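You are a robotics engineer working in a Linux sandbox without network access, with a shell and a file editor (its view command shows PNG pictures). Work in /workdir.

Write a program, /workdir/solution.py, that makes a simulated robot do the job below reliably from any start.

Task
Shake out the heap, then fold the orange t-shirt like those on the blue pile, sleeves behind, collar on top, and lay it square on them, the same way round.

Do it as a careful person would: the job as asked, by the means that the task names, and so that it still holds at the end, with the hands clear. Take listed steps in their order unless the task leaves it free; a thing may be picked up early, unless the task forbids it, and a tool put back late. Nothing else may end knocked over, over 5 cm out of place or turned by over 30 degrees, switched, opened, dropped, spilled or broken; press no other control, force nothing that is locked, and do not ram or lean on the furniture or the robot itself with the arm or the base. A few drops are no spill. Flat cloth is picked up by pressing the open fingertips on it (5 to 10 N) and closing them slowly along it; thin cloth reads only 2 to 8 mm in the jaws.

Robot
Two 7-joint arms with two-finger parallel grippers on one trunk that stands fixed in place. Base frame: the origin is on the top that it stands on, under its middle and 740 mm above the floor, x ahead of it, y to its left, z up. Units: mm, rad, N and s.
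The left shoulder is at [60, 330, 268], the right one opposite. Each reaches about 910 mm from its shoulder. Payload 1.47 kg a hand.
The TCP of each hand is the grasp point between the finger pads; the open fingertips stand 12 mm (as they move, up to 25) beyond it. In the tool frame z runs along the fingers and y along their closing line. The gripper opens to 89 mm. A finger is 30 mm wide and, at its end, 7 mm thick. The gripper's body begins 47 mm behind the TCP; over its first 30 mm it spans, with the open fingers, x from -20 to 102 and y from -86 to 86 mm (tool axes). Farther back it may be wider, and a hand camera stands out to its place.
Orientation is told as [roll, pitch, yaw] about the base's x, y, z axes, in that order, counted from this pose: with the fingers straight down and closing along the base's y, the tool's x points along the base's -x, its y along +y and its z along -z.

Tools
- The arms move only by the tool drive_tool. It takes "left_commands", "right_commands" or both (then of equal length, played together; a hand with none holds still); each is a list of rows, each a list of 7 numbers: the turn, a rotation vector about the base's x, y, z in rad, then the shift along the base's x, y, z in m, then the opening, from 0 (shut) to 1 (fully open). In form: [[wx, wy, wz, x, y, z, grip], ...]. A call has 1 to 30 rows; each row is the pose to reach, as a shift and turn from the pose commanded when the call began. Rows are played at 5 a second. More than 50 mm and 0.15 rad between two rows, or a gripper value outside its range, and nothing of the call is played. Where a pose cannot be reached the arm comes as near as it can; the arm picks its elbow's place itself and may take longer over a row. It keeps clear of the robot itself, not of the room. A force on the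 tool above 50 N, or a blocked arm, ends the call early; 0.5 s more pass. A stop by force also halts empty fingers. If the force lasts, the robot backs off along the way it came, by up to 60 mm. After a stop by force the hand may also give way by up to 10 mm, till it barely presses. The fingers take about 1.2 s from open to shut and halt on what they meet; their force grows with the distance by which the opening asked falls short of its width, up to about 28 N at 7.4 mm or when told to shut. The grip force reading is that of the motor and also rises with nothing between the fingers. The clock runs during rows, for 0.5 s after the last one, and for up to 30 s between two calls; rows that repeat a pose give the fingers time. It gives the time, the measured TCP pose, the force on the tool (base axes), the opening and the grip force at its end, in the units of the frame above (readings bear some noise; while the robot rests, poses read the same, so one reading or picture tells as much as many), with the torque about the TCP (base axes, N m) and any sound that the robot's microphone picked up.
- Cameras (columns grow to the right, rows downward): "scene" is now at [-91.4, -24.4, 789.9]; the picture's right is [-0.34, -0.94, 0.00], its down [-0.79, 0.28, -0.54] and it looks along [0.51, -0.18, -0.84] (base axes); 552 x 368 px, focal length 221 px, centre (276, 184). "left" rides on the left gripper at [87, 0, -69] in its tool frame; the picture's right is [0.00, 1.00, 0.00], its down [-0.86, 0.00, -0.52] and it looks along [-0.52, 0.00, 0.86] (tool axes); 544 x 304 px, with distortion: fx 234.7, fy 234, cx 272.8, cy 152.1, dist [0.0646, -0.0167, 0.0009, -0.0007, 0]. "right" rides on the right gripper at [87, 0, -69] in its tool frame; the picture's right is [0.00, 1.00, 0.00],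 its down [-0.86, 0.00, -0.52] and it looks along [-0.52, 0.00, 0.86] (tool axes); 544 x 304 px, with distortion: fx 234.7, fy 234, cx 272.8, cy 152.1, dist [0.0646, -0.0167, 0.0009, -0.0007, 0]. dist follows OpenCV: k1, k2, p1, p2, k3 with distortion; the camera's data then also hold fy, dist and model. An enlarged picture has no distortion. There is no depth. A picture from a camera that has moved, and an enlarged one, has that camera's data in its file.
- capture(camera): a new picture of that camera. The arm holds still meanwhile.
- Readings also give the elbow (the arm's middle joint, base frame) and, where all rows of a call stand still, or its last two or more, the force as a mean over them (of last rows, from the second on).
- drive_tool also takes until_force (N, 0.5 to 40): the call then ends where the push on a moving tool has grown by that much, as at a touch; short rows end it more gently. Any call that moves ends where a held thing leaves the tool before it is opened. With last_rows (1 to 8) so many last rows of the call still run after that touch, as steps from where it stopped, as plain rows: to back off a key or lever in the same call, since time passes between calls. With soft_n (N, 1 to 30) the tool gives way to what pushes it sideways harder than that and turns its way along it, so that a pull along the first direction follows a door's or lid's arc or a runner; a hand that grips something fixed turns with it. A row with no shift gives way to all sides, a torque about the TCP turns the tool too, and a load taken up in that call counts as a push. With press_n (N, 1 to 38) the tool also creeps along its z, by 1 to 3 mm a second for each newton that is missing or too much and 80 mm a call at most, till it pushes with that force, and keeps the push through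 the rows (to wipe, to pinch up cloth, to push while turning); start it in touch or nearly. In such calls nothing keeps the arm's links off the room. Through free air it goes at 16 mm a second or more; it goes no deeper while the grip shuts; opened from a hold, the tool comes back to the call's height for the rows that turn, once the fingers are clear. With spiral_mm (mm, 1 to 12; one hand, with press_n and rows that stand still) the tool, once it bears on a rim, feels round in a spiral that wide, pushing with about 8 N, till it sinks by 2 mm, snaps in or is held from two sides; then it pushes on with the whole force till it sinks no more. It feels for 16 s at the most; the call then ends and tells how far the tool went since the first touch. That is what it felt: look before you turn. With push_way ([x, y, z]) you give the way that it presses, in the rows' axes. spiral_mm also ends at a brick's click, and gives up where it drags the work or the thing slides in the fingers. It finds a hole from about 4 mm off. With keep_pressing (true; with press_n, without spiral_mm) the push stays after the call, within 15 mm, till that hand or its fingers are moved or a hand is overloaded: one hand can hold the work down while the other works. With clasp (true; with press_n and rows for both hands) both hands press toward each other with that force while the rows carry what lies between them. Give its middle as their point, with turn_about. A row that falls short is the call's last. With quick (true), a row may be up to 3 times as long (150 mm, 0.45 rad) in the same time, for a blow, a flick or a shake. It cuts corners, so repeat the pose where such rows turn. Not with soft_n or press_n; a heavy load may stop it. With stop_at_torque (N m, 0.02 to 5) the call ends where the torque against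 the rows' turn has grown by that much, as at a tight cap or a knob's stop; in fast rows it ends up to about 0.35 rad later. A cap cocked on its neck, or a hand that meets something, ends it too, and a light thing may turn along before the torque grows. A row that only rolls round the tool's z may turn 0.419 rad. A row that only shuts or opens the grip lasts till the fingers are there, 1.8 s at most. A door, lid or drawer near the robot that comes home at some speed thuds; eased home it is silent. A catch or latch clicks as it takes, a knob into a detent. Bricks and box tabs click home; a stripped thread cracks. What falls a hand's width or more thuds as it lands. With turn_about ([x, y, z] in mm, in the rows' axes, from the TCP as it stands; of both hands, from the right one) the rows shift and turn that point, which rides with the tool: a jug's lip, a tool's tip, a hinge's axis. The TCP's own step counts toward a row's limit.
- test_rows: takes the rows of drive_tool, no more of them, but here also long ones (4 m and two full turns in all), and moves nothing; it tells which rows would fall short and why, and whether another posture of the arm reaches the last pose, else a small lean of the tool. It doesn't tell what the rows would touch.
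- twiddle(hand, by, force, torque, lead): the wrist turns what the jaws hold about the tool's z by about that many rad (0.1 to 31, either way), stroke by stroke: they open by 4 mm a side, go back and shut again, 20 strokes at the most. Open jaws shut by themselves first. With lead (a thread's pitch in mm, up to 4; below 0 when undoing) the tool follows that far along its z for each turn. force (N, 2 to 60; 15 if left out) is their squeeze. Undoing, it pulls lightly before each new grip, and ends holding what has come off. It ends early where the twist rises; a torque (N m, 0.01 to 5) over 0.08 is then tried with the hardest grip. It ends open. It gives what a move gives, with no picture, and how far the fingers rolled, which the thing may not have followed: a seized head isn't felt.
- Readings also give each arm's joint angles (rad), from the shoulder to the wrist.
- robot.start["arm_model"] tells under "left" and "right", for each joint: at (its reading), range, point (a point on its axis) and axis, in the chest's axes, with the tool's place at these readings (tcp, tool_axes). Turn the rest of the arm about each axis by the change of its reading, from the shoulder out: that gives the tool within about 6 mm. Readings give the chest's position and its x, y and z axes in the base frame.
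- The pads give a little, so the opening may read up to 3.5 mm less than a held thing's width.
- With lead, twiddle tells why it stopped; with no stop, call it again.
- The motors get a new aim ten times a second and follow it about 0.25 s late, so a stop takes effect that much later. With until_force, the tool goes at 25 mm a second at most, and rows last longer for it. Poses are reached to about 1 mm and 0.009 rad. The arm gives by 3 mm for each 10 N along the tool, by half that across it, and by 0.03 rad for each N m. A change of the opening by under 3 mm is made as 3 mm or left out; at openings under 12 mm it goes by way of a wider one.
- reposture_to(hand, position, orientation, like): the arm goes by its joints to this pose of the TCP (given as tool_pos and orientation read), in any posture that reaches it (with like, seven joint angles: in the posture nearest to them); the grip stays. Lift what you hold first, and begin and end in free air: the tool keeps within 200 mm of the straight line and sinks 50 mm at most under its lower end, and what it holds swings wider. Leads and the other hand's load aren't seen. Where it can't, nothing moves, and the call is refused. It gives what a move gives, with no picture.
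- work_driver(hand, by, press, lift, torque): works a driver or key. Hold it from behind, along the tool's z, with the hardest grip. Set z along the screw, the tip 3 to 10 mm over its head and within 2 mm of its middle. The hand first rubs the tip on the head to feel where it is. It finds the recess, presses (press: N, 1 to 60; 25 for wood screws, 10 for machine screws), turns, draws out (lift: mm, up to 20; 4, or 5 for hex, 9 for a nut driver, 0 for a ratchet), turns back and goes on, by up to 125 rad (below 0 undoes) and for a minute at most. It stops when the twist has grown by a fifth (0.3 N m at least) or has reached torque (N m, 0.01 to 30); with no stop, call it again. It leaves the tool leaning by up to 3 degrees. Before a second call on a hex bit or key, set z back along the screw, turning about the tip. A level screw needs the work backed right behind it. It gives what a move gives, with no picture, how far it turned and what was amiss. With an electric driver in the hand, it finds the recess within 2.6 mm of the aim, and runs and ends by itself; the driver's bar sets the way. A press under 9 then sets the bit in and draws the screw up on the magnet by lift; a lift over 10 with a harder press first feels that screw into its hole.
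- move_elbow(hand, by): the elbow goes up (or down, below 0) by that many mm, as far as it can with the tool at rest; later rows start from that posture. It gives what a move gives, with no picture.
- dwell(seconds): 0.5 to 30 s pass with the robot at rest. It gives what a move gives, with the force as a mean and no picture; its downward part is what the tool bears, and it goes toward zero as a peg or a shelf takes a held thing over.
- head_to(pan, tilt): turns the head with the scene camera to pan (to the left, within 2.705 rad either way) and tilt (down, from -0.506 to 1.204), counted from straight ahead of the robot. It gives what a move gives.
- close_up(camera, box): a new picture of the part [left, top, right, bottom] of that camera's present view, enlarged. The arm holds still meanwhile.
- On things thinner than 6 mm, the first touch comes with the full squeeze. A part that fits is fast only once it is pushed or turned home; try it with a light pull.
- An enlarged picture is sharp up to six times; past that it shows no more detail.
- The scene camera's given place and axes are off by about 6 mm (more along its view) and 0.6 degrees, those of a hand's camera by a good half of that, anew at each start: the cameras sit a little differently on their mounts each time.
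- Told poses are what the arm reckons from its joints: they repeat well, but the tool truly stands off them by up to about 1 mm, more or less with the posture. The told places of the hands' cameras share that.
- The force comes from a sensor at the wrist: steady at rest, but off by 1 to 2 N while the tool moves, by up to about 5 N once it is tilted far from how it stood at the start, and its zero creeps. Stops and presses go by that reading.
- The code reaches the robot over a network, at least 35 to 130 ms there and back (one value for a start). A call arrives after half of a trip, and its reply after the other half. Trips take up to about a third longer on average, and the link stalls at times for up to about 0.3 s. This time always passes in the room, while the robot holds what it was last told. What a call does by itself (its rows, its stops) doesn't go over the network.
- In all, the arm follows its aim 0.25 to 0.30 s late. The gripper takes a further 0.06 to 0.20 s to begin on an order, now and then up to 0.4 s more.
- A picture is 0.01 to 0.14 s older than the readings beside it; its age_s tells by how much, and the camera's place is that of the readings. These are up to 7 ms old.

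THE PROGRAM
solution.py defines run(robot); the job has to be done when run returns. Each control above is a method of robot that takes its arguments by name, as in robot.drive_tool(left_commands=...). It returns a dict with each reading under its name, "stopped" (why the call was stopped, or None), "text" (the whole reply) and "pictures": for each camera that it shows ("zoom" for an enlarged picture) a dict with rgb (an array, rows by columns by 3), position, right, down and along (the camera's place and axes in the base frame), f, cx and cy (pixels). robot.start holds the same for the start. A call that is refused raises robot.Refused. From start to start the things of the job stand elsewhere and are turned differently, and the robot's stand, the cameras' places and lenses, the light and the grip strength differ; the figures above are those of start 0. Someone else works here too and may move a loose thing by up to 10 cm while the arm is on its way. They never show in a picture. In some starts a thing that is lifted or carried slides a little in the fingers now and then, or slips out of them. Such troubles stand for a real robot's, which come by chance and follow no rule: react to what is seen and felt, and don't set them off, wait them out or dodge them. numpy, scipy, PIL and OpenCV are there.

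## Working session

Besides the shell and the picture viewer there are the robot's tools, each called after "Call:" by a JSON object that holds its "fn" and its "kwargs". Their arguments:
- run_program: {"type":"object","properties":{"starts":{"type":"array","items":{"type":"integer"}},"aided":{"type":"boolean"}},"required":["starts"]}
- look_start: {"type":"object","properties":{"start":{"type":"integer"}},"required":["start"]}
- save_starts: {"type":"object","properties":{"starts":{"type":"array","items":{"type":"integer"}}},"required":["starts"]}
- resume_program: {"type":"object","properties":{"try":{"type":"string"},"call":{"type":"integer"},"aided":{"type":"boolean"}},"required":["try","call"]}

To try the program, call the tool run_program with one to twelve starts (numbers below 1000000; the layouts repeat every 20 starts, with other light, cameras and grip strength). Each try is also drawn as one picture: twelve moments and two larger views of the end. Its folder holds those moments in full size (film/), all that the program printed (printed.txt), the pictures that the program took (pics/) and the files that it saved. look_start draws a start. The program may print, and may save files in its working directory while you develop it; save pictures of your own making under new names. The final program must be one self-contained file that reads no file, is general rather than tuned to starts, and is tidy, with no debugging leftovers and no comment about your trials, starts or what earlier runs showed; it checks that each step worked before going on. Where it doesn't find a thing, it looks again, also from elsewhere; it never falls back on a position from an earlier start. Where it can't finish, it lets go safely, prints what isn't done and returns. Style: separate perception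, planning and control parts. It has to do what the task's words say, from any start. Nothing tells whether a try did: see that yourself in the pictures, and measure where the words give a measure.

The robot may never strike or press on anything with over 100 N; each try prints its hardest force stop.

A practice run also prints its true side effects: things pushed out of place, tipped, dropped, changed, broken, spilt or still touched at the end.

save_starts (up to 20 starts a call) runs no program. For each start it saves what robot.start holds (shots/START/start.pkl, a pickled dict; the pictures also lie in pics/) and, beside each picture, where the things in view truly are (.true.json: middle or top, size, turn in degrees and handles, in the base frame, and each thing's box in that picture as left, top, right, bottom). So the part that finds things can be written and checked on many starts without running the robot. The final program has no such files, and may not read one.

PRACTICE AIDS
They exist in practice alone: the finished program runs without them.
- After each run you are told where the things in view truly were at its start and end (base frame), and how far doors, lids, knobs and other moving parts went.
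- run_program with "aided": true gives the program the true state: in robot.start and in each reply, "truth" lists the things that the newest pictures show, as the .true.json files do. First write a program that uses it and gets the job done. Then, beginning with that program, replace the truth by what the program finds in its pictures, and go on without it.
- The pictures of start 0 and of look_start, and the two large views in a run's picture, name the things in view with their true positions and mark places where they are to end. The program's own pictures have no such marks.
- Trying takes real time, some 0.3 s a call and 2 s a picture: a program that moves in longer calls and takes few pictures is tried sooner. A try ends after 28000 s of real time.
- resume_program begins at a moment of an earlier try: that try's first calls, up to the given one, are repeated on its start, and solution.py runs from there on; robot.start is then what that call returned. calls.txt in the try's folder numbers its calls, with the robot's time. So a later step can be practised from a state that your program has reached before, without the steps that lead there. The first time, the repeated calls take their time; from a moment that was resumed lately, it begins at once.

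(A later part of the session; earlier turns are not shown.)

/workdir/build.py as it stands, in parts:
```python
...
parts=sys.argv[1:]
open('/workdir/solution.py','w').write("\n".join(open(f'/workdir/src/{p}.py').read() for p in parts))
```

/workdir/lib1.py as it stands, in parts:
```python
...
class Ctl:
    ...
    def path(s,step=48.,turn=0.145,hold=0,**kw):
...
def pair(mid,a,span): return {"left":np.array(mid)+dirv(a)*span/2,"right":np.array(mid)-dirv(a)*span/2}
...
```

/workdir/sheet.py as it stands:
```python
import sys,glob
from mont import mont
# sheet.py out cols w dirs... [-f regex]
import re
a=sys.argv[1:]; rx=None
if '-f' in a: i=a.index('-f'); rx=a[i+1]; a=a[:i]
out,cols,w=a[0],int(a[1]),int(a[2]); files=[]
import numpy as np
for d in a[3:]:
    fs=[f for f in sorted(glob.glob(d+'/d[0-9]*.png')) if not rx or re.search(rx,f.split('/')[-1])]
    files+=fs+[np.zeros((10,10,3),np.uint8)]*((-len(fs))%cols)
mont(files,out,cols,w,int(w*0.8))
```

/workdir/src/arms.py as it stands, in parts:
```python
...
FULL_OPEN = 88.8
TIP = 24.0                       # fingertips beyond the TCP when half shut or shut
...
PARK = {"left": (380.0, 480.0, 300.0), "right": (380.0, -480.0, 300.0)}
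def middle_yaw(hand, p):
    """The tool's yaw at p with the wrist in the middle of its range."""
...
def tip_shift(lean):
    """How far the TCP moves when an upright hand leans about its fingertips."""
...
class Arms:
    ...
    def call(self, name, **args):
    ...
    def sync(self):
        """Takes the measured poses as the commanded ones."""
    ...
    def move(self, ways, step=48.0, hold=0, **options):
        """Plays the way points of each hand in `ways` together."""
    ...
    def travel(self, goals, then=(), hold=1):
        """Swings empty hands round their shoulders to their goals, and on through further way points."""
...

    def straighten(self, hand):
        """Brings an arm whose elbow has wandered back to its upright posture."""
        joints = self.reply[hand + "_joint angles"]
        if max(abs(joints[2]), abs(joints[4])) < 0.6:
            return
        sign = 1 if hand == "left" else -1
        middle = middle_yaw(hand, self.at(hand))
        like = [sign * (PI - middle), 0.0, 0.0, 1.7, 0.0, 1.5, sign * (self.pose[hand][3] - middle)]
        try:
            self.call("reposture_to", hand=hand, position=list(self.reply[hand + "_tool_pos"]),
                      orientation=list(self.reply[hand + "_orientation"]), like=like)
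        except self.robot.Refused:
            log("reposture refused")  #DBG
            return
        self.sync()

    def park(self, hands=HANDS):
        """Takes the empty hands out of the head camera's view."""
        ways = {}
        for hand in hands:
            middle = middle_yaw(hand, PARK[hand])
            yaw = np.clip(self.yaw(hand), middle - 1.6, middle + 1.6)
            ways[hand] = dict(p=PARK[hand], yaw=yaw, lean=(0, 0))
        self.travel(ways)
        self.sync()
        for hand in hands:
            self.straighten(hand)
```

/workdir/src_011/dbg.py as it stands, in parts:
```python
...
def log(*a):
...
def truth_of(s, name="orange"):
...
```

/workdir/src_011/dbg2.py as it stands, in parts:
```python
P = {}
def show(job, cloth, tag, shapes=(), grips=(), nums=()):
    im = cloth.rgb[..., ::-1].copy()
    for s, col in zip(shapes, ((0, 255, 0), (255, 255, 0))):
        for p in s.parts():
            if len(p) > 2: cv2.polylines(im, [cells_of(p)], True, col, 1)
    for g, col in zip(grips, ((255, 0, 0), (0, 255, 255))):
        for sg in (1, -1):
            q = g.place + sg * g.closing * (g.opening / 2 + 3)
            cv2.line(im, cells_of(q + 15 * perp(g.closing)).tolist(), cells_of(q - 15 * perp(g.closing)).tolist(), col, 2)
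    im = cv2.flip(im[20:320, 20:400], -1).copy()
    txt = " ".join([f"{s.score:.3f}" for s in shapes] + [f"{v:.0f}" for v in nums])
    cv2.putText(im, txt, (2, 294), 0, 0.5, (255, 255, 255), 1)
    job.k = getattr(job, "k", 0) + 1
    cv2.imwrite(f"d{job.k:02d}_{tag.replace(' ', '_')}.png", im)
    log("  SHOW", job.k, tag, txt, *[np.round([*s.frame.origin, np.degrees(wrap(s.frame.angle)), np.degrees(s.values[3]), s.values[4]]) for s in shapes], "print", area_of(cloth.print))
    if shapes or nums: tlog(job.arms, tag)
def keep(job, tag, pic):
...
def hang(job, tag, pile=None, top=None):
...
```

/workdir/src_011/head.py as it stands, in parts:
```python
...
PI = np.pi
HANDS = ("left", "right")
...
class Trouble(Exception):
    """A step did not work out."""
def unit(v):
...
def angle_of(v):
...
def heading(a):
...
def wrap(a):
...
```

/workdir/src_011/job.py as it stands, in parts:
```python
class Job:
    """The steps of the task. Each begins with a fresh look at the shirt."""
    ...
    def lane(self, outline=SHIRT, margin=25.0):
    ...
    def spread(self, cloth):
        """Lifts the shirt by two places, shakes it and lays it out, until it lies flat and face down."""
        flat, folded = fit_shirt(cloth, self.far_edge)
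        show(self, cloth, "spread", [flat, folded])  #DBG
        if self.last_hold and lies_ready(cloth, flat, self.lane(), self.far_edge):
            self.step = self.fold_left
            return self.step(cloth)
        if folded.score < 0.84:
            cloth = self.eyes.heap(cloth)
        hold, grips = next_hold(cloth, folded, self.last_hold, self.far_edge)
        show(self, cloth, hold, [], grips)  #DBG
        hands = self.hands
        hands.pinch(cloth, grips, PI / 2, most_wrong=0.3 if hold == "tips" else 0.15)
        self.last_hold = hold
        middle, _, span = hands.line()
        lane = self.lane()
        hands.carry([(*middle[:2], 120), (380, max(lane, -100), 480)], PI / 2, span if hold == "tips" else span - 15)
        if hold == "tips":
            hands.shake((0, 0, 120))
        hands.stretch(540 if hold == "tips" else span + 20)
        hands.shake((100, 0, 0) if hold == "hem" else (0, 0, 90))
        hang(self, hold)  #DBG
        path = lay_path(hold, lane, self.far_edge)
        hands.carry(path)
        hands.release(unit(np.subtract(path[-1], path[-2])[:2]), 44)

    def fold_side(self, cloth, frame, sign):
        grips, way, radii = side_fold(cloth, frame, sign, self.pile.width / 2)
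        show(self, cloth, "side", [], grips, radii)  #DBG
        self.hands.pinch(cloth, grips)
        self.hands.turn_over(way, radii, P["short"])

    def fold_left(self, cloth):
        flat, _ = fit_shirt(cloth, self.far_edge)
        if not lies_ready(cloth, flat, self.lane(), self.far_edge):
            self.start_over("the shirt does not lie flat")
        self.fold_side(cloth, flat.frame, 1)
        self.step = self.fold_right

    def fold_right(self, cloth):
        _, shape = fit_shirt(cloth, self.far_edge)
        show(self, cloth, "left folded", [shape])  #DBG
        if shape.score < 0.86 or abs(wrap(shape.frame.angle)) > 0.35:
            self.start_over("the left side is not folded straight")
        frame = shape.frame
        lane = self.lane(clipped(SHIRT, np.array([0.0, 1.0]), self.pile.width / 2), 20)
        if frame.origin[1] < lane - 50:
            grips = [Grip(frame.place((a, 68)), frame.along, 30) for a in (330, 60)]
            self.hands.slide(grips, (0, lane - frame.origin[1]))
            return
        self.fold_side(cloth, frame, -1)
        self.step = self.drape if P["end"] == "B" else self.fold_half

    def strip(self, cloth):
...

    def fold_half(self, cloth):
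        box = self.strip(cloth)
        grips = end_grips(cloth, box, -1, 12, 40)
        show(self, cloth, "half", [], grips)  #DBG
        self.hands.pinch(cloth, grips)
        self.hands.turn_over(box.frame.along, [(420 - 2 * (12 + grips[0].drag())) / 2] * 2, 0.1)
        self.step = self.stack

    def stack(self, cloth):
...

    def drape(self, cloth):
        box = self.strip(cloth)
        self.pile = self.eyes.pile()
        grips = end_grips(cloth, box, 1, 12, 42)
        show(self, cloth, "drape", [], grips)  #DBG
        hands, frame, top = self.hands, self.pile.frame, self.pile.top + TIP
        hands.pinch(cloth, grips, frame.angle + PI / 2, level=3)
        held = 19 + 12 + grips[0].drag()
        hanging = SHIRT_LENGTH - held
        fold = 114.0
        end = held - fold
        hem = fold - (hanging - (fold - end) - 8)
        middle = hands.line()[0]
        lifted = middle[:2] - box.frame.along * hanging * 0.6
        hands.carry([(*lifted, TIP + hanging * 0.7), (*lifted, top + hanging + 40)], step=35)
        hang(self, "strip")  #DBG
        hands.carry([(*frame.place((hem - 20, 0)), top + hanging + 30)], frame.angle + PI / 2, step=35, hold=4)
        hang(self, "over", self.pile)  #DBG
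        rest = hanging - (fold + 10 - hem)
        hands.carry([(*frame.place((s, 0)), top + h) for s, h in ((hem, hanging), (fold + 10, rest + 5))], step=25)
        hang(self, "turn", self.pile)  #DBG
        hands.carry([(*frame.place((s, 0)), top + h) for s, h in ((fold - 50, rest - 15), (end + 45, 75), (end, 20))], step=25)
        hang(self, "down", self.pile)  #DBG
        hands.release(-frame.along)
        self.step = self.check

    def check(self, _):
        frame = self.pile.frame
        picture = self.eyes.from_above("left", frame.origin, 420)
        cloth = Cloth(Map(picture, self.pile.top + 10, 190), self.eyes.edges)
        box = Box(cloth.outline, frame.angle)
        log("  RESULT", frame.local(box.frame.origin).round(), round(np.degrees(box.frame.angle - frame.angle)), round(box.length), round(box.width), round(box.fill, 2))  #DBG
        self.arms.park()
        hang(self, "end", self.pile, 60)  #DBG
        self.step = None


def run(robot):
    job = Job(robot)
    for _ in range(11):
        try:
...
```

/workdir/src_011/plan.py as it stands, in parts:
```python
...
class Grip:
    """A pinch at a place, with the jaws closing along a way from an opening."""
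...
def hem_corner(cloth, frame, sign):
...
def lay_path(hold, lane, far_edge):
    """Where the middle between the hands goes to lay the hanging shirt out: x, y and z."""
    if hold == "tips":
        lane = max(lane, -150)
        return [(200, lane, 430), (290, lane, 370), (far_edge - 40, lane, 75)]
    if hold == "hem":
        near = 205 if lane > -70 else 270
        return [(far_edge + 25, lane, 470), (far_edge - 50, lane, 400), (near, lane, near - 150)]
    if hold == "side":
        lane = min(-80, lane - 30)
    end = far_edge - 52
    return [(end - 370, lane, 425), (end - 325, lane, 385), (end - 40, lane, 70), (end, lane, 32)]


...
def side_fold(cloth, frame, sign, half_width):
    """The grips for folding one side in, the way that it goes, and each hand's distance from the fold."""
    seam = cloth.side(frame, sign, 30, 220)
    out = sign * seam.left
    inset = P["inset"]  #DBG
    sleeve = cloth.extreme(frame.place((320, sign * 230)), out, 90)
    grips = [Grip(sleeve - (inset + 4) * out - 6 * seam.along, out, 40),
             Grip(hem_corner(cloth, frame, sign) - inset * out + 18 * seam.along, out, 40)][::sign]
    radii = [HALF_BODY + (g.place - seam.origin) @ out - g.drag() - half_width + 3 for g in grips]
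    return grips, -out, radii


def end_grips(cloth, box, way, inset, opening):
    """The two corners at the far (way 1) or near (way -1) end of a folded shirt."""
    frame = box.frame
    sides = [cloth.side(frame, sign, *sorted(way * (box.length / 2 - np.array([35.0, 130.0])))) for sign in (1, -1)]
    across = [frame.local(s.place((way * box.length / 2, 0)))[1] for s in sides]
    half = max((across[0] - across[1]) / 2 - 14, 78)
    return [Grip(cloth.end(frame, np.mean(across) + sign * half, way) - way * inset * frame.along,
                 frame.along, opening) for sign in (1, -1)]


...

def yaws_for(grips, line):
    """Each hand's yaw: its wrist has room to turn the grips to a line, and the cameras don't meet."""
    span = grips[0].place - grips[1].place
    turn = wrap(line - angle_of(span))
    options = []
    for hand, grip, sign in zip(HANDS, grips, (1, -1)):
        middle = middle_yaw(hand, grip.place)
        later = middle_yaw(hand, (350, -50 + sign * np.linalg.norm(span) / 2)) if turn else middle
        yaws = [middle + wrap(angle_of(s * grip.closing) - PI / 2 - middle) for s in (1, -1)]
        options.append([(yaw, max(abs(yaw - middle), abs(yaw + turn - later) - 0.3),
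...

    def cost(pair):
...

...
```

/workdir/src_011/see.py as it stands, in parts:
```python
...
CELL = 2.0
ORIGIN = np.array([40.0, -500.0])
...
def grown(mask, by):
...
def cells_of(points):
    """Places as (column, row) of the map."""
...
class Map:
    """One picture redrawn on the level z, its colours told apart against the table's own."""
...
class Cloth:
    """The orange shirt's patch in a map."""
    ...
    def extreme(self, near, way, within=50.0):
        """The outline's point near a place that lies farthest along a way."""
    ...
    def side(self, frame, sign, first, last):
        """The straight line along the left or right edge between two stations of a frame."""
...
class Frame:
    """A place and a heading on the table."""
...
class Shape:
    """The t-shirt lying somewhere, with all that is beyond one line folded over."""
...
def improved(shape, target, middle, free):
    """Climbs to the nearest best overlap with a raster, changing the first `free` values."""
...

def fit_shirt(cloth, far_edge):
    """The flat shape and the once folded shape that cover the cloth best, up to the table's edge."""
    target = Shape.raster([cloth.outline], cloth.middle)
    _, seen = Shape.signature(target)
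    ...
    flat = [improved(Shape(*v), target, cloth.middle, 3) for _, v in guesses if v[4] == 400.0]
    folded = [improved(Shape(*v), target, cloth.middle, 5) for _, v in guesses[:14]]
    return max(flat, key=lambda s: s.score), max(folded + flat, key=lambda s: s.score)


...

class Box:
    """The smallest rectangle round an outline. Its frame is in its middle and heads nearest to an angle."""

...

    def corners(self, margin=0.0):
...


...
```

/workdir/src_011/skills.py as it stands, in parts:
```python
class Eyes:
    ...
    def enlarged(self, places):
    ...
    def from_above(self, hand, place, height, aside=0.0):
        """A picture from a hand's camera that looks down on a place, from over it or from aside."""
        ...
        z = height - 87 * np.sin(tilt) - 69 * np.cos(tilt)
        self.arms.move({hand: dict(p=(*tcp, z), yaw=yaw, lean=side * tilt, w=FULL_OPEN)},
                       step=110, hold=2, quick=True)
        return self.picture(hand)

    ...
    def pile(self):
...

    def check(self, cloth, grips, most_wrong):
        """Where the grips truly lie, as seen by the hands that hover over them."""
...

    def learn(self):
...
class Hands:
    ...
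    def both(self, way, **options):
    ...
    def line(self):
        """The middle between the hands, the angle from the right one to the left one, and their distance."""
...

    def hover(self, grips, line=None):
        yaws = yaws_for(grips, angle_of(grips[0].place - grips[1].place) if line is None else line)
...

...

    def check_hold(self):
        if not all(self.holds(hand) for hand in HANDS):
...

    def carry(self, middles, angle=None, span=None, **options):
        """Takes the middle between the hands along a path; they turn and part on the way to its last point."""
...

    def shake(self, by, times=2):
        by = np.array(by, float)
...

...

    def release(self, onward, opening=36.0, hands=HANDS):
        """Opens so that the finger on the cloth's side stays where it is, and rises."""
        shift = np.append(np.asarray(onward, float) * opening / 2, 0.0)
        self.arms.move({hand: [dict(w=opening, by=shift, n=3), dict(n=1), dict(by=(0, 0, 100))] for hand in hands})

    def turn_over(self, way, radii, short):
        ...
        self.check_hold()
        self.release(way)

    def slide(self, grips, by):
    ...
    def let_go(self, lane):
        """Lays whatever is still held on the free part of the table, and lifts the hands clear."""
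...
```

```bash
cd /workdir && python3 - <<'EOF'
def edit(path, *pairs):
    p='/workdir/src/'+path; s=open(p).read()
    for a,b in pairs:
        assert s.count(a)==1,(path,a,s.count(a))
        s=s.replace(a,b)
    open(p,'w').write(s)
def between(path,a,b):
    s=open('/workdir/src/'+path).read(); i=s.index(a); j=s.index(b,i) if b else len(s); return s[i:j]
open('/workdir/ed.py','w').write('''def edit(path, *pairs):
    p='/workdir/src/'+path; s=open(p).read()
    for a,b in pairs:
        assert s.count(a)==1,(path,a,s.count(a))
        s=s.replace(a,b)
    open(p,'w').write(s)
def between(path,a,b=None):
    s=open('/workdir/src/'+path).read(); i=s.index(a); j=s.index(b,i) if b else len(s); return s[i:j]
''')
edit('see.py',
('''def fit_shirt(cloth, far_edge):
    """The flat shape and the once folded shape that cover the cloth best, up to the table's edge."""
''','''def fit_shirt(cloth, far_edge, expected=None):
    """The flat shape and the once folded shape that cover the cloth best, up to the table's edge.

    Shapes that head the expected way are preferred.
    """
    def likely(angle):
        return expected is not None and abs(wrap(angle - expected)) < 0.45

    def rank(shape):
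        return shape.score + 0.05 * likely(shape.frame.angle)

'''),
('''    folded = [improved(Shape(*v), target, cloth.middle, 5) for _, v in guesses[:14]]
    return max(flat, key=lambda s: s.score), max(folded + flat, key=lambda s: s.score)
''','''    chosen = guesses[:12] + [guess for guess in guesses[12:] if likely(guess[1][2])][:4]
    folded = [improved(Shape(*v), target, cloth.middle, 5) for _, v in chosen]
    return max(flat, key=rank), max(folded + flat, key=rank)
'''),
('''class Box:
''','''def laid_end(view, frame):
    """The middle of the orange cloth's near end in a frame's own terms, and the cloth's width there."""
    along, across = np.arange(-200, 30, CELL), np.arange(-170, 171, CELL)
    cells = cells_of(frame.place(np.stack(np.meshgrid(along, across, indexing="ij"), -1)))
    orange = cv2.remap(grown(grown(view.orange, -2), 2).astype(np.uint8), cells.astype(np.float32), None,
                       cv2.INTER_NEAREST)
    wide = np.flatnonzero(orange.sum(1) * CELL > 75)
    if len(wide) < 20:
        raise Trouble("the shirt's hem is not on the pile")
    right, left = np.median([across[np.flatnonzero(row)[[0, -1]]] for row in orange[wide[6:28]]], axis=0)
    return np.array([along[wide[0]], (left + right) / 2]), left - right


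class Box:
'''))

edit('plan.py',
('''        lane = max(lane, -150)
        return [(200, lane, 430), (290, lane, 370), (far_edge - 40, lane, 75)]
''','''        lane = max(lane, -150)
        return [(210, lane, 430), (240, lane, 370), (far_edge - 80, lane, 105)]
'''),
('''        return [(far_edge + 25, lane, 470), (far_edge - 50, lane, 400), (near, lane, near - 150)]
''','''        return [(far_edge + 25, lane, 470), (far_edge - 75, lane, 390), (near, lane, near - 140)]
'''),
(between('plan.py','    inset = P["inset"]','    radii ='),
'''    sleeve = cloth.extreme(frame.place((330, sign * 220)), out + P["bias"] * seam.along, 90)
    grips = [Grip(sleeve - 7 * out - 8 * seam.along, out, 40),
             Grip(hem_corner(cloth, frame, sign) - 3 * out + 18 * seam.along, out, 40)][::sign]
'''),
(between('plan.py','def end_grips','def arc'),
'''def collar_grips(cloth, box):
    """The corners on both sides of the collar of a shirt whose sides are folded in."""
    end = box.length / 2
    slants = [wrap(cloth.side(box.frame, sign, 30 - end, end - 40).angle - box.frame.angle) for sign in (1, -1)]
    frame = Frame(box.frame.origin, box.frame.angle + np.mean(slants))
    sides = [frame.local(cloth.side(frame, sign, end - 110, end - 30).place((end - 25, 0)))[1] for sign in (1, -1)]
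    half = max((sides[0] - sides[1]) / 2 - 13, 78)
    across = np.mean(sides) + np.array([half, -half])
    station = min(frame.local(cloth.end(frame, b))[0] for b in across) - P["inset"]
    return [Grip(frame.place((station, b)), frame.along, 40) for b in across]


class Drape:
    """Lays the shirt, which hangs from its shoulders, on the pile: hem first, then back over itself.

    A step is how far along the pile the fingertips are, how high over it, and how steeply the cloth
    rises to them.
    """

    HANGING = 396.0
    HEM, COLLAR = -88.0, -72.0       # where the hem and the fingertips are to end along the pile

    def __init__(self, pile, span):
        self.frame, self.top, self.span = pile.frame, pile.top, span
        self.start, self.tilt = self.HEM + 24, 0.0

    def places(self, steps):
        """For each step, where the left and the right hand are."""
        pairs = []
        for along, height, slope in steps:
            forward, up = heading(slope) * self.tilt / 2
            pairs.append([(*self.frame.place((along + sign * forward, sign * self.span / 2)),
                           self.top + TIP + height + sign * up) for sign in (1, -1)])
        return pairs

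    def above(self):
        return self.places([(self.start - 10, self.HANGING + 40, PI / 2)])

    def hem_down(self):
        return self.places([(self.start, self.HANGING + 5, PI / 2), (self.start + 100, self.HANGING - 105, PI / 2)])

    def over(self):
        return self.places([(100, 200, PI / 2), (55, 165, 2.0), (self.COLLAR + 50, 80, 2.6),
                            (self.COLLAR, P["low"], PI)])

    def correct(self, hem):
        """Whether the hem lies where it should. If not, the next try is aimed better."""
        along, across = hem - (self.HEM, 0)
        if abs(along) < 13 and abs(across) < 8:
            return True
        self.start -= np.clip(0.7 * along, -25, 25)
        self.tilt = np.clip(self.tilt - across * self.span / self.HANGING, -30, 30)
        return False


'''),
(between('plan.py','def yaws_for',None),
'''def yaws_for(grips, goal=None):
    """Each hand's yaw: its wrist has room to take the grips across a frame, and the cameras don't meet."""
    span = grips[0].place - grips[1].place
    options = []
    for hand, grip, sign in zip(HANDS, grips, (1, -1)):
        middle = later = middle_yaw(hand, grip.place)
        if goal is not None:
            later = middle_yaw(hand, goal.place((0, sign * np.linalg.norm(span) / 2)))
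            later -= wrap(angle_of(goal.left) - angle_of(span))
        yaws = [middle + wrap(angle_of(s * grip.closing) - PI / 2 - middle) for s in (1, -1)]
        options.append([(yaw, max(abs(yaw - middle), abs(yaw - later) - 0.2),
                         max(0.0, sign * heading(yaw) @ unit(span))) for yaw in yaws])

    def cost(pair):
        room = np.linalg.norm(span) - 95 - 60 * (pair[0][2] + pair[1][2])
        return pair[0][1] ** 2 + pair[1][1] ** 2 + max(0.0, -room)

    return [option[0] for option in min(((a, b) for a in options[0] for b in options[1]), key=cost)]
'''))

edit('arms.py',
('''    def park(self, hands=HANDS):''','''    def reset(self):
        """Opens the hands and parks the arms by their joints, where they can't go straight."""
        for hand in HANDS:
            self.sync()
            self.pose[hand][6] = 45.0
            self.call("drive_tool", **{hand + "_commands": [[0, 0, 0, 0, 0, 0, 45.0 / FULL_OPEN]]})
            self.reposture(hand, PARK[hand], middle_yaw(hand, PARK[hand]))

    def park(self, hands=HANDS):'''),
(between('arms.py','    def straighten','    def reset') if False else between('arms.py','    def straighten','    def park'),
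'''    def reposture(self, hand, p, yaw):
        """Takes an upright hand to a place with its elbow straight up."""
        sign = 1 if hand == "left" else -1
        middle = middle_yaw(hand, p)
        like = [sign * (PI - middle), 0.0, 0.0, 1.7, 0.0, 1.5, sign * (yaw - middle)]
        try:
            self.call("reposture_to", hand=hand, position=[float(v) for v in p],
                      orientation=[0.0, 0.0, float(wrap(yaw))], like=like)
        except self.robot.Refused:
            log("reposture refused")  #DBG
            return
        self.sync()

''') if False else ('''            self.straighten(hand)''','''            joints = self.reply[hand + "_joint angles"]
            if max(abs(joints[2]), abs(joints[4])) > 0.6:
                self.reposture(hand, PARK[hand], self.yaw(hand))'''))
edit('arms.py',(between('arms.py','    def straighten','    def reset'),
'''    def reposture(self, hand, p, yaw):
        """Takes an upright hand to a place with its elbow straight up."""
        sign = 1 if hand == "left" else -1
        middle = middle_yaw(hand, p)
        like = [sign * (PI - middle), 0.0, 0.0, 1.7, 0.0, 1.5, sign * (yaw - middle)]
        try:
            self.call("reposture_to", hand=hand, position=[float(v) for v in p],
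                      orientation=[0.0, 0.0, float(wrap(yaw))], like=like)
        except self.robot.Refused:
            log("reposture refused")  #DBG
            return
        self.sync()

'''))

edit('skills.py',
('''        self.arms.move({hand: dict(p=(*tcp, z), yaw=yaw, lean=side * tilt, w=FULL_OPEN)},
                       step=110, hold=2, quick=True)
''','''        p = np.append(tcp, z) - tip_shift(side * tilt)
        self.arms.travel({hand: dict(p=p, yaw=yaw, lean=side * tilt, w=FULL_OPEN)}, hold=2)
'''),
('''    def check(self, cloth, grips, most_wrong):''','''    def hem_on(self, pile):
        """Where the hem of the hanging shirt has come to lie on the pile."""
        picture = self.enlarged([(*corner, pile.top) for corner in pile.corners(90)])
        view = Map(picture, pile.top + 8)
        hem, width = laid_end(view, pile.frame)
        show_pile(self, view, pile, "hem_on", hem, width)  #DBG
        return hem

    def check(self, cloth, grips, most_wrong):'''),
(between('skills.py','    def hover','    def check_hold'),
'''    def hover(self, grips, goal=None):
        """Brings the open hands over their grips; where these are close, the wrists lean apart."""
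        span = grips[0].place - grips[1].place
        apart = 0.1 * unit(span) * (np.linalg.norm(span) < 220)
        goals = {hand: dict(p=(*grip.place, 210), yaw=yaw, lean=-sign * apart, w=grip.opening)
                 for hand, grip, yaw, sign in zip(HANDS, grips, yaws_for(grips, goal), (1, -1))}
        self.arms.travel(goals, [dict(z=self.HOVER)], hold=2)

    def pinch(self, cloth, grips, goal=None, most_wrong=0.15, abreast=False):
        """Presses both open hands on the cloth and closes them along it."""
        self.hover(grips, goal)
        places = self.eyes.check(cloth, grips, most_wrong)
        self.eyes.learn()
        if abreast:
            shift = np.mean([place - grip.place for place, grip in zip(places, grips)], axis=0)
            places = [grip.place + shift for grip in grips]
        self.arms.move({hand: [dict(p=(*place, 70)), dict(z=TIP + 16), dict(z=TIP + 6)]
                        for hand, place in zip(HANDS, places)}, step=60)
        self.both([dict(n=3), dict(w=0, n=4)], press_n=7)
        self.check_hold()

'''),
('''    def shake(self''','''    def lead(self, pairs, **options):
        """Takes the left and the right hand through pairs of places."""
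        self.arms.move({hand: [dict(p=p) for p in places] for hand, places in zip(HANDS, zip(*pairs))}, **options)
        self.check_hold()

    def shake(self'''),
('''    def release(self, onward, opening=36.0, hands=HANDS):
        """Opens so that the finger on the cloth's side stays where it is, and rises."""
        shift = np.append(np.asarray(onward, float) * opening / 2, 0.0)
        self.arms.move({hand: [dict(w=opening, by=shift, n=3), dict(n=1), dict(by=(0, 0, 100))] for hand in hands})
''','''    def release(self, onward, opening=36.0, hands=HANDS, sweep=0.0):
        """Opens so that the finger on the cloth's side stays where it is, brushes onward, and rises."""
        onward = np.append(onward, 0.0)
        way = [dict(w=opening, by=onward * opening / 2, n=3), dict(n=1),
               dict(by=sweep * (onward + (0, 0, 0.4)), n=1 + int(sweep / 15)), dict(by=(0, 0, 100))]
        self.arms.move({hand: way for hand in hands})
'''),
('''        self.release(way)
''','''        self.release(way, sweep=P["sweep"])
'''))

edit('job.py',
('''        flat, folded = fit_shirt(cloth, self.far_edge)
        show(self, cloth, "spread"''','''        flat, folded = fit_shirt(cloth, self.far_edge, None if self.last_hold in (None, "side") else 0.0)
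        show(self, cloth, "spread"'''),
('hands.pinch(cloth, grips, PI / 2, most_wrong','hands.pinch(cloth, grips, Frame((350, -50), 0), most_wrong'),
('''        hands.carry(path)
''','''        hands.carry(path[:1], hold=3)
        hands.carry(path[1:])
'''),
('''        hang(self, hold)  #DBG
''',''),
('P["short"])','0.45)'),
('flat, _ = fit_shirt(cloth, self.far_edge)','flat, _ = fit_shirt(cloth, self.far_edge, 0.0)'),
('_, shape = fit_shirt(cloth, self.far_edge)','_, shape = fit_shirt(cloth, self.far_edge, 0.0)'),
('self.drape if P["end"] == "B" else self.fold_half','self.drape'),
(between('job.py','    def fold_half',None),
'''    def drape(self, cloth):
        box = self.strip(cloth)
        self.pile = self.eyes.pile()
        grips = collar_grips(cloth, box)
        show(self, cloth, "drape", [], grips)  #DBG
        hands, frame = self.hands, self.pile.frame
        hands.pinch(cloth, grips, Frame(frame.place((Drape.COLLAR, 0)), frame.angle), abreast=True)
        middle, _, span = hands.line()
        plan = Drape(self.pile, span + P["taut"])
        high = np.mean(plan.above()[0], axis=0)
        lifted = middle[:2] - box.frame.along * plan.HANGING * 0.6
        hands.carry([(*lifted, TIP + plan.HANGING * 0.7), (*lifted, high[2])], step=35)
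        hang(self, "strip")  #DBG
        hands.carry([high], frame.angle + PI / 2, plan.span, step=30)
        for last_try in (False, False, False, True):
            hands.lead(plan.above(), hold=6)
            way_down = plan.hem_down()
            hands.lead(way_down, step=25)
            if plan.correct(self.eyes.hem_on(self.pile)) or last_try:
                break
            log("  AIM", round(plan.start), round(plan.tilt))  #DBG
            hands.lead(way_down[:1], step=30)
        hands.lead(plan.over(), step=25)
        hang(self, "down", self.pile)  #DBG
        hands.release(-frame.along, sweep=P["sweep"])
        self.step = self.check

    def check(self, _):
        frame = self.pile.frame
        self.arms.park()
        hang(self, "end", self.pile, 60)  #DBG
        view = Map(self.eyes.from_above("left", frame.origin, 420), self.pile.top + 15, 190)
        cloth = Cloth(view, self.eyes.edges)
        local = frame.local(cloth.outline)
        box = Box(cloth.outline, frame.angle)
        show_pile(self.eyes, view, self.pile, "result", local.min(0), local.max(0), box.fill * 100)  #DBG
        self.arms.park()
        self.step = None


def run(robot):
    job = Job(robot)
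    for _ in range(10):
        try:
            job.step(job.eyes.cloth() if job.step != job.check else None)
        except Trouble as trouble:
            log("  TROUBLE", trouble)  #DBG
            print(str(trouble)[:60])  #DBG
            try:
                job.hands.let_go(job.lane())
            except Trouble as trouble:
                log("  TROUBLE 2", trouble)  #DBG
                job.arms.reset()
        if job.step is None:
            return
    print("not done")
'''))
edit('dbg2.py',
('''    job.k = getattr(job, "k", 0) + 1
    cv2.imwrite(f"d{job.k:02d}_{tag.replace(' ', '_')}.png", im)
    log("  SHOW", job.k,''','''    K[0] += 1
    cv2.imwrite(f"d{K[0]:02d}_{tag.replace(' ', '_')}.png", im)
    log("  SHOW", K[0],'''),
('''    job.k = getattr(job, "k", 0) + 1
    cv2.imwrite(f"d{job.k:02d}_{tag.replace(' ', '_')}.png", pic["rgb"][..., ::-1])
''','''    K[0] += 1
    cv2.imwrite(f"d{K[0]:02d}_{tag.replace(' ', '_')}.png", pic["rgb"][..., ::-1])
def show_pile(eyes, view, pile, tag, *nums):
    g = np.stack(np.meshgrid(np.arange(160, -160, -1.), np.arange(200, -200, -1.), indexing="ij"), -1)
    c = ((pile.frame.place(g) - ORIGIN) / CELL)[..., ::-1].astype(np.float32)
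    im = cv2.remap(view.rgb, c, None, cv2.INTER_CUBIC)
    cv2.rectangle(im, (200 - 94, 160 - 114), (200 + 94, 160 + 114), (0, 255, 0), 1)
    txt = " ".join(f"{v:.0f}" for v in np.hstack(nums))
    cv2.putText(im, txt, (2, 314), 0, 0.55, (255, 255, 255), 1)
    keep(None, tag, dict(rgb=im)); log("  PILEVIEW", tag, txt); plog(eyes.arms, pile)
def plog(arms, pile):
    t, b = truth_of(arms), truth_of(arms, "blue")
    if t and b:
        f = Frame(b["centre"][:2], np.radians(b["yaw"] - 90))
        L = lambda p: [int(v) for v in (*f.local(p[:2]), p[2])]
        log("  INPILE own", [L(p) for p in t["own_corners"]], "box", [L(p)[:2] for p in t["corners"]], "neck", L(t["neck"]), "top", t["top_z"], "pile seen", L([*pile.frame.origin, np.degrees(pile.frame.angle - f.angle)]))
'''),
('P = {}\n','P = {}\nK = [0]\n'))
open('/workdir/src/var.py','w').write('VARIANTS = dict(bias=[0.5, 0.5, 0.5, 0.9, 0.9, 0.9], inset=[10, 4, 10, 4, 10, 4], low=[20, 20, 28, 28, 20, 28], sweep=[0, 25, 25, 0, 25, 0], taut=[0, 4, 4, 0, 4, 4])\n')
EOF
sh b.sh; sed -i 's/    m.Eyes.check=.*/&\n    m.Eyes.hem_on=lambda self,p,L=[np.array([-88.,0]),np.array([-110.,15])]:L.pop()/' mock.py; python3 mock.py 0 && python3 mock.py 20 401 180 61 f && python3 mock.py 40 346 220 112 && tail -22 tmp/mock_start40/log.txt | cut -c1-200
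```

```text
lanes -20.0 -20.0
mock ok 124.00000000000001
lanes -220.0 -80.0
mock ok 159.60000000000002
lanes -110.0 -30.0
mock ok 133.40000000000006
[57] drive_tool t=100.8 real=0  |l 169 -100 58 F 0.0 0.0 0.0 w4 q 0.0 0.0 0.0 0.0 0.0 0.0 1.3 |r 471 -50 84 F 0.0 0.0 0.0 w4 q 0.0 0.0 0.0 0.0 0.0 0.0 0.6
[58] drive_tool t=103.2 real=0  |l 170 -57 168 F 0.0 0.0 0.0 w36.0 q 0.0 0.0 0.0 0.0 0.0 0.0 1.3 |r 472 -7 194 F 0.0 0.0 0.0 w36.0 q 0.0 0.0 0.0 0.0 0.0 0.0 0.7
[59] drive_tool t=105.2 real=0  |l 380 480 300 F 0.0 0.0 0.0 w36.0 q 0.0 0.0 0.0 0.0 0.0 0.0 -0.5 |r 380 -480 300 F 0.0 0.0 0.0 w36.0 q 0.0 0.0 0.0 0.0 0.0 0.0 -0.4
  SHOW 12 strip 446 184 97 print 0.0
[60] close_up t=None real=0 
  SHOW 14 drape  print 0.0
[61] drive_tool t=107.6 real=0  |l 570 51 130 F 0.0 0.0 0.0 w40.0 q 0.0 0.0 0.0 0.0 0.0 0.1 -1.1 |r 570 -111 130 F 0.0 0.0 0.0 w40.0 q 0.0 0.0 0.0 0.0 0.0 0.1 2.0
[62] drive_tool t=109.0 real=0  |l 570 51 30 F 0.0 0.0 0.0 w40.0 q 0.0 0.0 0.0 0.0 0.0 0.1 -1.1 |r 570 -111 30 F 0.0 0.0 0.0 w40.0 q 0.0 0.0 0.0 0.0 0.0 0.1 2.0
[63] drive_tool t=111.0 real=0  |l 570 51 30 F 0.0 0.0 0.0 w4 q 0.0 0.0 0.0 0.0 0.0 0.1 -1.1 |r 570 -111 30 F 0.0 0.0 0.0 w4 q 0.0 0.0 0.0 0.0 0.0 0.1 2.0
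[64] drive_tool t=115.0 real=0  |l 332 51 502 F 0.0 0.0 0.0 w4 q 0.0 0.0 0.0 0.0 0.0 0.1 -0.8 |r 332 -111 502 F 0.0 0.0 0.0 w4 q 0.0 0.0 0.0 0.0 0.0 0.1 2.2
[65] close_up t=None real=0 
[66] drive_tool t=117.2 real=0  |l 250 269 502 F 0.0 0.0 0.0 w4 q 0.0 0.0 0.0 0.0 0.0 0.1 -0.9 |r 307 114 502 F 0.0 0.0 0.0 w4 q 0.0 0.0 0.0 0.0 0.0 0.1 2.2
[67] drive_tool t=119.2 real=0  |l 250 269 502 F 0.0 0.0 0.0 w4 q 0.0 0.0 0.0 0.0 0.0 0.1 -0.9 |r 307 114 502 F 0.0 0.0 0.0 w4 q 0.0 0.0 0.0 0.0 0.0 0.1 2.2
[68] drive_tool t=121.4 real=0  |l 349 311 357 F 0.0 0.0 0.0 w4 q 0.0 0.0 0.0 0.0 0.0 0.1 -1.1 |r 410 156 357 F 0.0 0.0 0.0 w4 q 0.0 0.0 0.0 0.0 0.0 0.1 2.1
  AIM -49 -6
[69] drive_tool t=123.0 real=0  |l 260 272 467 F 0.0 0.0 0.0 w4 q 0.0 0.0 0.0 0.0 0.0 0.2 -0.9 |r 317 119 467 F 0.0 0.0 0.0 w4 q 0.0 0.0 0.0 0.0 0.0 0.1 2.2
[70] drive_tool t=125.0 real=0  |l 263 275 499 F 0.0 0.0 0.0 w4 q 0.0 0.0 0.0 0.0 0.0 0.1 -0.9 |r 321 119 505 F 0.0 0.0 0.0 w4 q 0.0 0.0 0.0 0.0 0.0 0.2 2.2
[71] drive_tool t=127.2 real=0  |l 363 317 354 F 0.0 0.0 0.0 w4 q 0.0 0.0 0.0 0.0 0.0 0.1 -1.1 |r 424 162 360 F 0.0 0.0 0.0 w4 q 0.0 0.0 0.0 0.0 0.0 0.1 2.1
[72] drive_tool t=131.0 real=0  |l 256 270 94 F 0.0 0.0 0.0 w4 q 0.0 0.0 0.0 0.0 0.0 0.2 -0.9 |r 307 114 94 F 0.0 0.0 0.0 w4 q 0.0 0.0 0.0 0.0 0.0 0.1 2.2
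[73] close_up t=None real=0 
[74] drive_tool t=133.4 real=0  |l 222 250 202 F 0.0 0.0 0.0 w36.0 q 0.0 0.0 0.0 0.0 0.0 0.5 -0.8 |r 267 98 204 F 0.0 0.0 0.0 w36.0 q 0.0 0.0 0.0 0.0 0.0 0.1 2.3
wall 20:40:07
```

Call:
{"fn": "run_program", "kwargs": {"starts": [0,32,53,78,87,108], "aided": true}}

```text
start 0: the program ran to its end; ended at 155 s after 91 calls; force stops 0; side effects: none; picture: runs/013_start0/film.png
truly, at the start (base frame, mm): orange t-shirt middle [392.0, -119.0, 32.0], its own corners (two of the hem, then the upper outer ends) [[471.0, -115.0, 1.0], [399.0, -124.0, 1.0], [343.0, -21.0, 1.0], [447.0, -196.0, 1.0]], the middle of its top edge [308.0, -97.0, 5.0], 20% lying open
truly, at the end (base frame, mm): orange t-shirt middle [388.0, 380.0, 56.0], its own corners (two of the hem, then the upper outer ends) [[312.0, 312.0, 62.0], [281.0, 349.0, 53.0], [354.0, 406.0, 60.0], [419.0, 346.0, 51.0]], the middle of its top edge [311.0, 336.0, 62.0], 25% lying open; folded blue t-shirt middle [375.0, 380.0, 31.0], turned 124.0 degrees; folded blue t-shirt middle [371.0, 375.0, 10.0], turned 121.0 degrees; yellow dish towel middle [180.0, 691.0, 29.0], its own corners [[67.0, 745.0, 6.0], [165.0, 699.0, 1.0], [259.0, 643.0, 1.0], [150.0, 630.0, 1.0]], 16% lying open

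start 32: the program ran to its end; ended at 242 s after 141 calls; force stops 0; side effects: none; picture: runs/013_start32/film.png
truly, at the start (base frame, mm): orange t-shirt middle [392.0, -119.0, 32.0], its own corners (two of the hem, then the upper outer ends) [[471.0, -115.0, 1.0], [399.0, -124.0, 1.0], [343.0, -21.0, 1.0], [447.0, -196.0, 1.0]], the middle of its top edge [308.0, -97.0, 5.0], 20% lying open; folded blue t-shirt middle [401.0, 180.0, 31.0], turned 61.0 degrees; folded blue t-shirt middle [392.0, 177.0, 10.0], turned 58.0 degrees
truly, at the end (base frame, mm): orange t-shirt middle [468.0, -91.0, 3.0], its own corners (two of the hem, then the upper outer ends) [[246.0, -139.0, 17.0], [256.0, -63.0, 24.0], [574.0, -101.0, 8.0], [602.0, -89.0, 14.0]], the middle of its top edge [588.0, -80.0, -71.0], 48% lying open; yellow dish towel middle [180.0, 691.0, 29.0], its own corners [[67.0, 745.0, 6.0], [165.0, 699.0, 1.0], [259.0, 643.0, 1.0], [150.0, 630.0, 1.0]], 16% lying open; folded blue t-shirt middle [401.0, 180.0, 31.0], turned 61.0 degrees; folded blue t-shirt middle [392.0, 177.0, 10.0], turned 58.0 degrees
a hand holds no cloth
a hand holds no cloth
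a hand holds no cloth
a hand holds no cloth
not done

start 53: the program ran to its end; ended at 187 s after 107 calls; force stops 0; side effects: none; picture: runs/013_start53/film.png
truly, at the start (base frame, mm): orange t-shirt middle [392.0, -119.0, 32.0], its own corners (two of the hem, then the upper outer ends) [[471.0, -115.0, 1.0], [399.0, -124.0, 1.0], [343.0, -21.0, 1.0], [447.0, -196.0, 1.0]], the middle of its top edge [308.0, -97.0, 5.0], 20% lying open; folded blue t-shirt middle [346.0, 220.0, 31.0], turned 112.0 degrees; folded blue t-shirt middle [338.0, 212.0, 10.0], turned 110.0 degrees
truly, at the end (base frame, mm): orange t-shirt middle [359.0, 209.0, 49.0], its own corners (two of the hem, then the upper outer ends) [[291.0, 106.0, 55.0], [267.0, 217.0, 51.0], [307.0, 208.0, 54.0], [455.0, 126.0, 13.0]], the middle of its top edge [280.0, 164.0, 70.0], 34% lying open; folded blue t-shirt middle [346.0, 220.0, 31.0], turned 112.0 degrees; folded blue t-shirt middle [338.0, 212.0, 10.0], turned 110.0 degrees; yellow dish towel middle [180.0, 691.0, 29.0], its own corners [[67.0, 745.0, 6.0], [165.0, 699.0, 1.0], [259.0, 643.0, 1.0], [150.0, 630.0, 1.0]], 16% lying open

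start 78: the program ran to its end; ended at 167 s after 94 calls; force stops 0; side effects: none; picture: runs/013_start78/film.png
truly, at the start (base frame, mm): orange t-shirt middle [392.0, -119.0, 32.0], its own corners (two of the hem, then the upper outer ends) [[471.0, -115.0, 1.0], [399.0, -124.0, 1.0], [343.0, -21.0, 1.0], [447.0, -196.0, 1.0]], the middle of its top edge [308.0, -97.0, 5.0], 20% lying open; folded blue t-shirt middle [395.0, 330.0, 31.0], turned 60.0 degrees
truly, at the end (base frame, mm): orange t-shirt middle [408.0, 315.0, 55.0], its own corners (two of the hem, then the upper outer ends) [[301.0, 326.0, 57.0], [344.0, 410.0, 53.0], [434.0, 372.0, 52.0], [369.0, 231.0, 54.0]], the middle of its top edge [328.0, 383.0, 56.0], 28% lying open; folded blue t-shirt middle [395.0, 330.0, 31.0], turned 60.0 degrees; folded blue t-shirt middle [387.0, 326.0, 10.0], turned 58.0 degrees; yellow dish towel middle [180.0, 691.0, 29.0], its own corners [[67.0, 745.0, 6.0], [165.0, 699.0, 1.0], [259.0, 643.0, 1.0], [150.0, 630.0, 1.0]], 16% lying open

start 87: the program ran to its end; ended at 274 s after 136 calls; force stops 0; side effects: none; picture: runs/013_start87/film.png
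truly, at the start (base frame, mm): orange t-shirt middle [398.0, -101.0, 32.0], its own corners (two of the hem, then the upper outer ends) [[319.0, -105.0, 1.0], [391.0, -96.0, 1.0], [447.0, -199.0, 1.0], [343.0, -24.0, 1.0]], the middle of its top edge [482.0, -123.0, 5.0], 20% lying open; folded blue t-shirt middle [417.0, 223.0, 31.0], turned 79.0 degrees; folded blue t-shirt middle [407.0, 225.0, 10.0], turned 76.0 degrees
truly, at the end (base frame, mm): orange t-shirt middle [393.0, -30.0, 8.0], its own corners (two of the hem, then the upper outer ends) [[170.0, -69.0, 11.0], [174.0, -4.0, 22.0], [493.0, 15.0, 9.0], [486.0, -12.0, 49.0]], the middle of its top edge [588.0, -34.0, 3.0], 53% lying open; folded blue t-shirt middle [417.0, 223.0, 31.0], turned 79.0 degrees; folded blue t-shirt middle [407.0, 225.0, 10.0], turned 76.0 degrees
not done

start 108: the program ran to its end; ended at 279 s after 139 calls; force stops 0; side effects: none; picture: runs/013_start108/film.png
truly, at the start (base frame, mm): orange t-shirt middle [392.0, -119.0, 32.0], its own corners (two of the hem, then the upper outer ends) [[471.0, -115.0, 1.0], [399.0, -124.0, 1.0], [343.0, -21.0, 1.0], [447.0, -196.0, 1.0]], the middle of its top edge [308.0, -97.0, 5.0], 20% lying open
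truly, at the end (base frame, mm): orange t-shirt middle [400.0, -50.0, 11.0], its own corners (two of the hem, then the upper outer ends) [[211.0, -53.0, 13.0], [177.0, 41.0, 7.0], [532.0, 54.0, 1.0], [544.0, -94.0, 28.0]], the middle of its top edge [473.0, -103.0, 16.0], 50% lying open; folded blue t-shirt middle [355.0, 379.0, 31.0], turned 88.0 degrees; folded blue t-shirt middle [345.0, 378.0, 10.0], turned 85.0 degrees
a hand holds no cloth
a hand holds no cloth
the sides are not folded straight
not done
```

```bash
cd /workdir; python3 sheet.py tmp/a.png 6 330 runs/013_start0 runs/013_start53 runs/013_start78; for s in 0 53 78; do echo == $s; grep -h -e wall -e PILEVIEW -e INPILE -e AIM -e TROUBLE runs/013_start$s/log.txt; done
```

```text
== 0
wall 20:40:49 {'bias': 0.5, 'inset': 10, 'low': 20, 'sweep': 0, 'taut': 0}
  PILEVIEW hem_on -102 5 158
  INPILE own [[-100, -11, 58], [-112, 28, 60], [2, 48, 217], [12, -72, 207]] box [[52, -82], [43, 81], [-95, 76], [-105, -70]] neck [50, 1, 325] top 340.0 pile seen [5, -6, 0]
  AIM -54 -2
  PILEVIEW hem_on -92 4 151
  INPILE own [[-87, -9, 59], [-93, 19, 61], [13, 50, 216], [12, -73, 210]] box [[56, -89], [53, 82], [-82, 73], [-87, -79]] neck [59, 2, 326] top 342.0 pile seen [5, -6, 0]
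  PILEVIEW result -104 -104 111 91 91
  INPILE own [[-90, -21, 62], [-95, 26, 53], [-2, 33, 60], [17, -52, 51]] box [[102, -101], [103, 84], [-84, 84], [-92, -85]] neck [-77, 0, 62] top 81.0 pile seen [5, -6, 0]
wall 20:59:28
== 53
wall 20:40:50 {'bias': 0.5, 'inset': 10, 'low': 28, 'sweep': 25, 'taut': 4}
  PILEVIEW hem_on -92 3 206
  INPILE own [[-93, -75, 55], [-73, 24, 55], [5, -1, 286], [29, -129, 170]] box [[62, -137], [58, 76], [-69, 104], [-99, -83]] neck [63, -27, 311] top 350.0 pile seen [4, 0, 0]
  PILEVIEW result -118 -137 107 102 85
  INPILE own [[-93, -85, 55], [-74, 26, 51], [-40, 3, 54], [65, -127, 13]] box [[106, -139], [91, 88], [-94, 82], [-100, -90]] neck [-82, -27, 70] top 86.0 pile seen [4, 0, 0]
wall 21:00:38
== 78
wall 20:40:49 {'bias': 0.9, 'inset': 4, 'low': 28, 'sweep': 0, 'taut': 0}
  PILEVIEW hem_on -106 13 192
  INPILE own [[-97, -39, 56], [-98, 80, 60], [2, 59, 202], [37, -108, 197]] box [[23, 108], [-89, 104], [-102, -82], [43, -103]] neck [57, 14, 331] top 342.0 pile seen [7, -2, 0]
  AIM -51 -5
  PILEVIEW hem_on -92 8 202
  INPILE own [[-80, -46, 62], [-87, 57, 60], [14, 61, 201], [46, -112, 201]] box [[71, 74], [-77, 98], [-88, -89], [54, -109]] neck [69, 15, 331] top 344.0 pile seen [7, -2, 0]
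  AIM -49 -8
  PILEVIEW hem_on -88 5 202
  INPILE own [[-79, -49, 60], [-81, 45, 55], [19, 62, 199], [54, -112, 201]] box [[73, 74], [-73, 95], [-80, -96], [61, -108]] neck [71, 15, 330] top 345.0 pile seen [7, -2, 0]
  PILEVIEW result -101 -107 117 98 87
  INPILE own [[-79, -50, 57], [-84, 43, 53], [12, 55, 52], [26, -98, 54]] box [[110, 94], [-79, 93], [-82, -95], [113, -104]] neck [-84, 12, 56] top 87.0 pile seen [7, -2, 0]
wall 21:02:03
```

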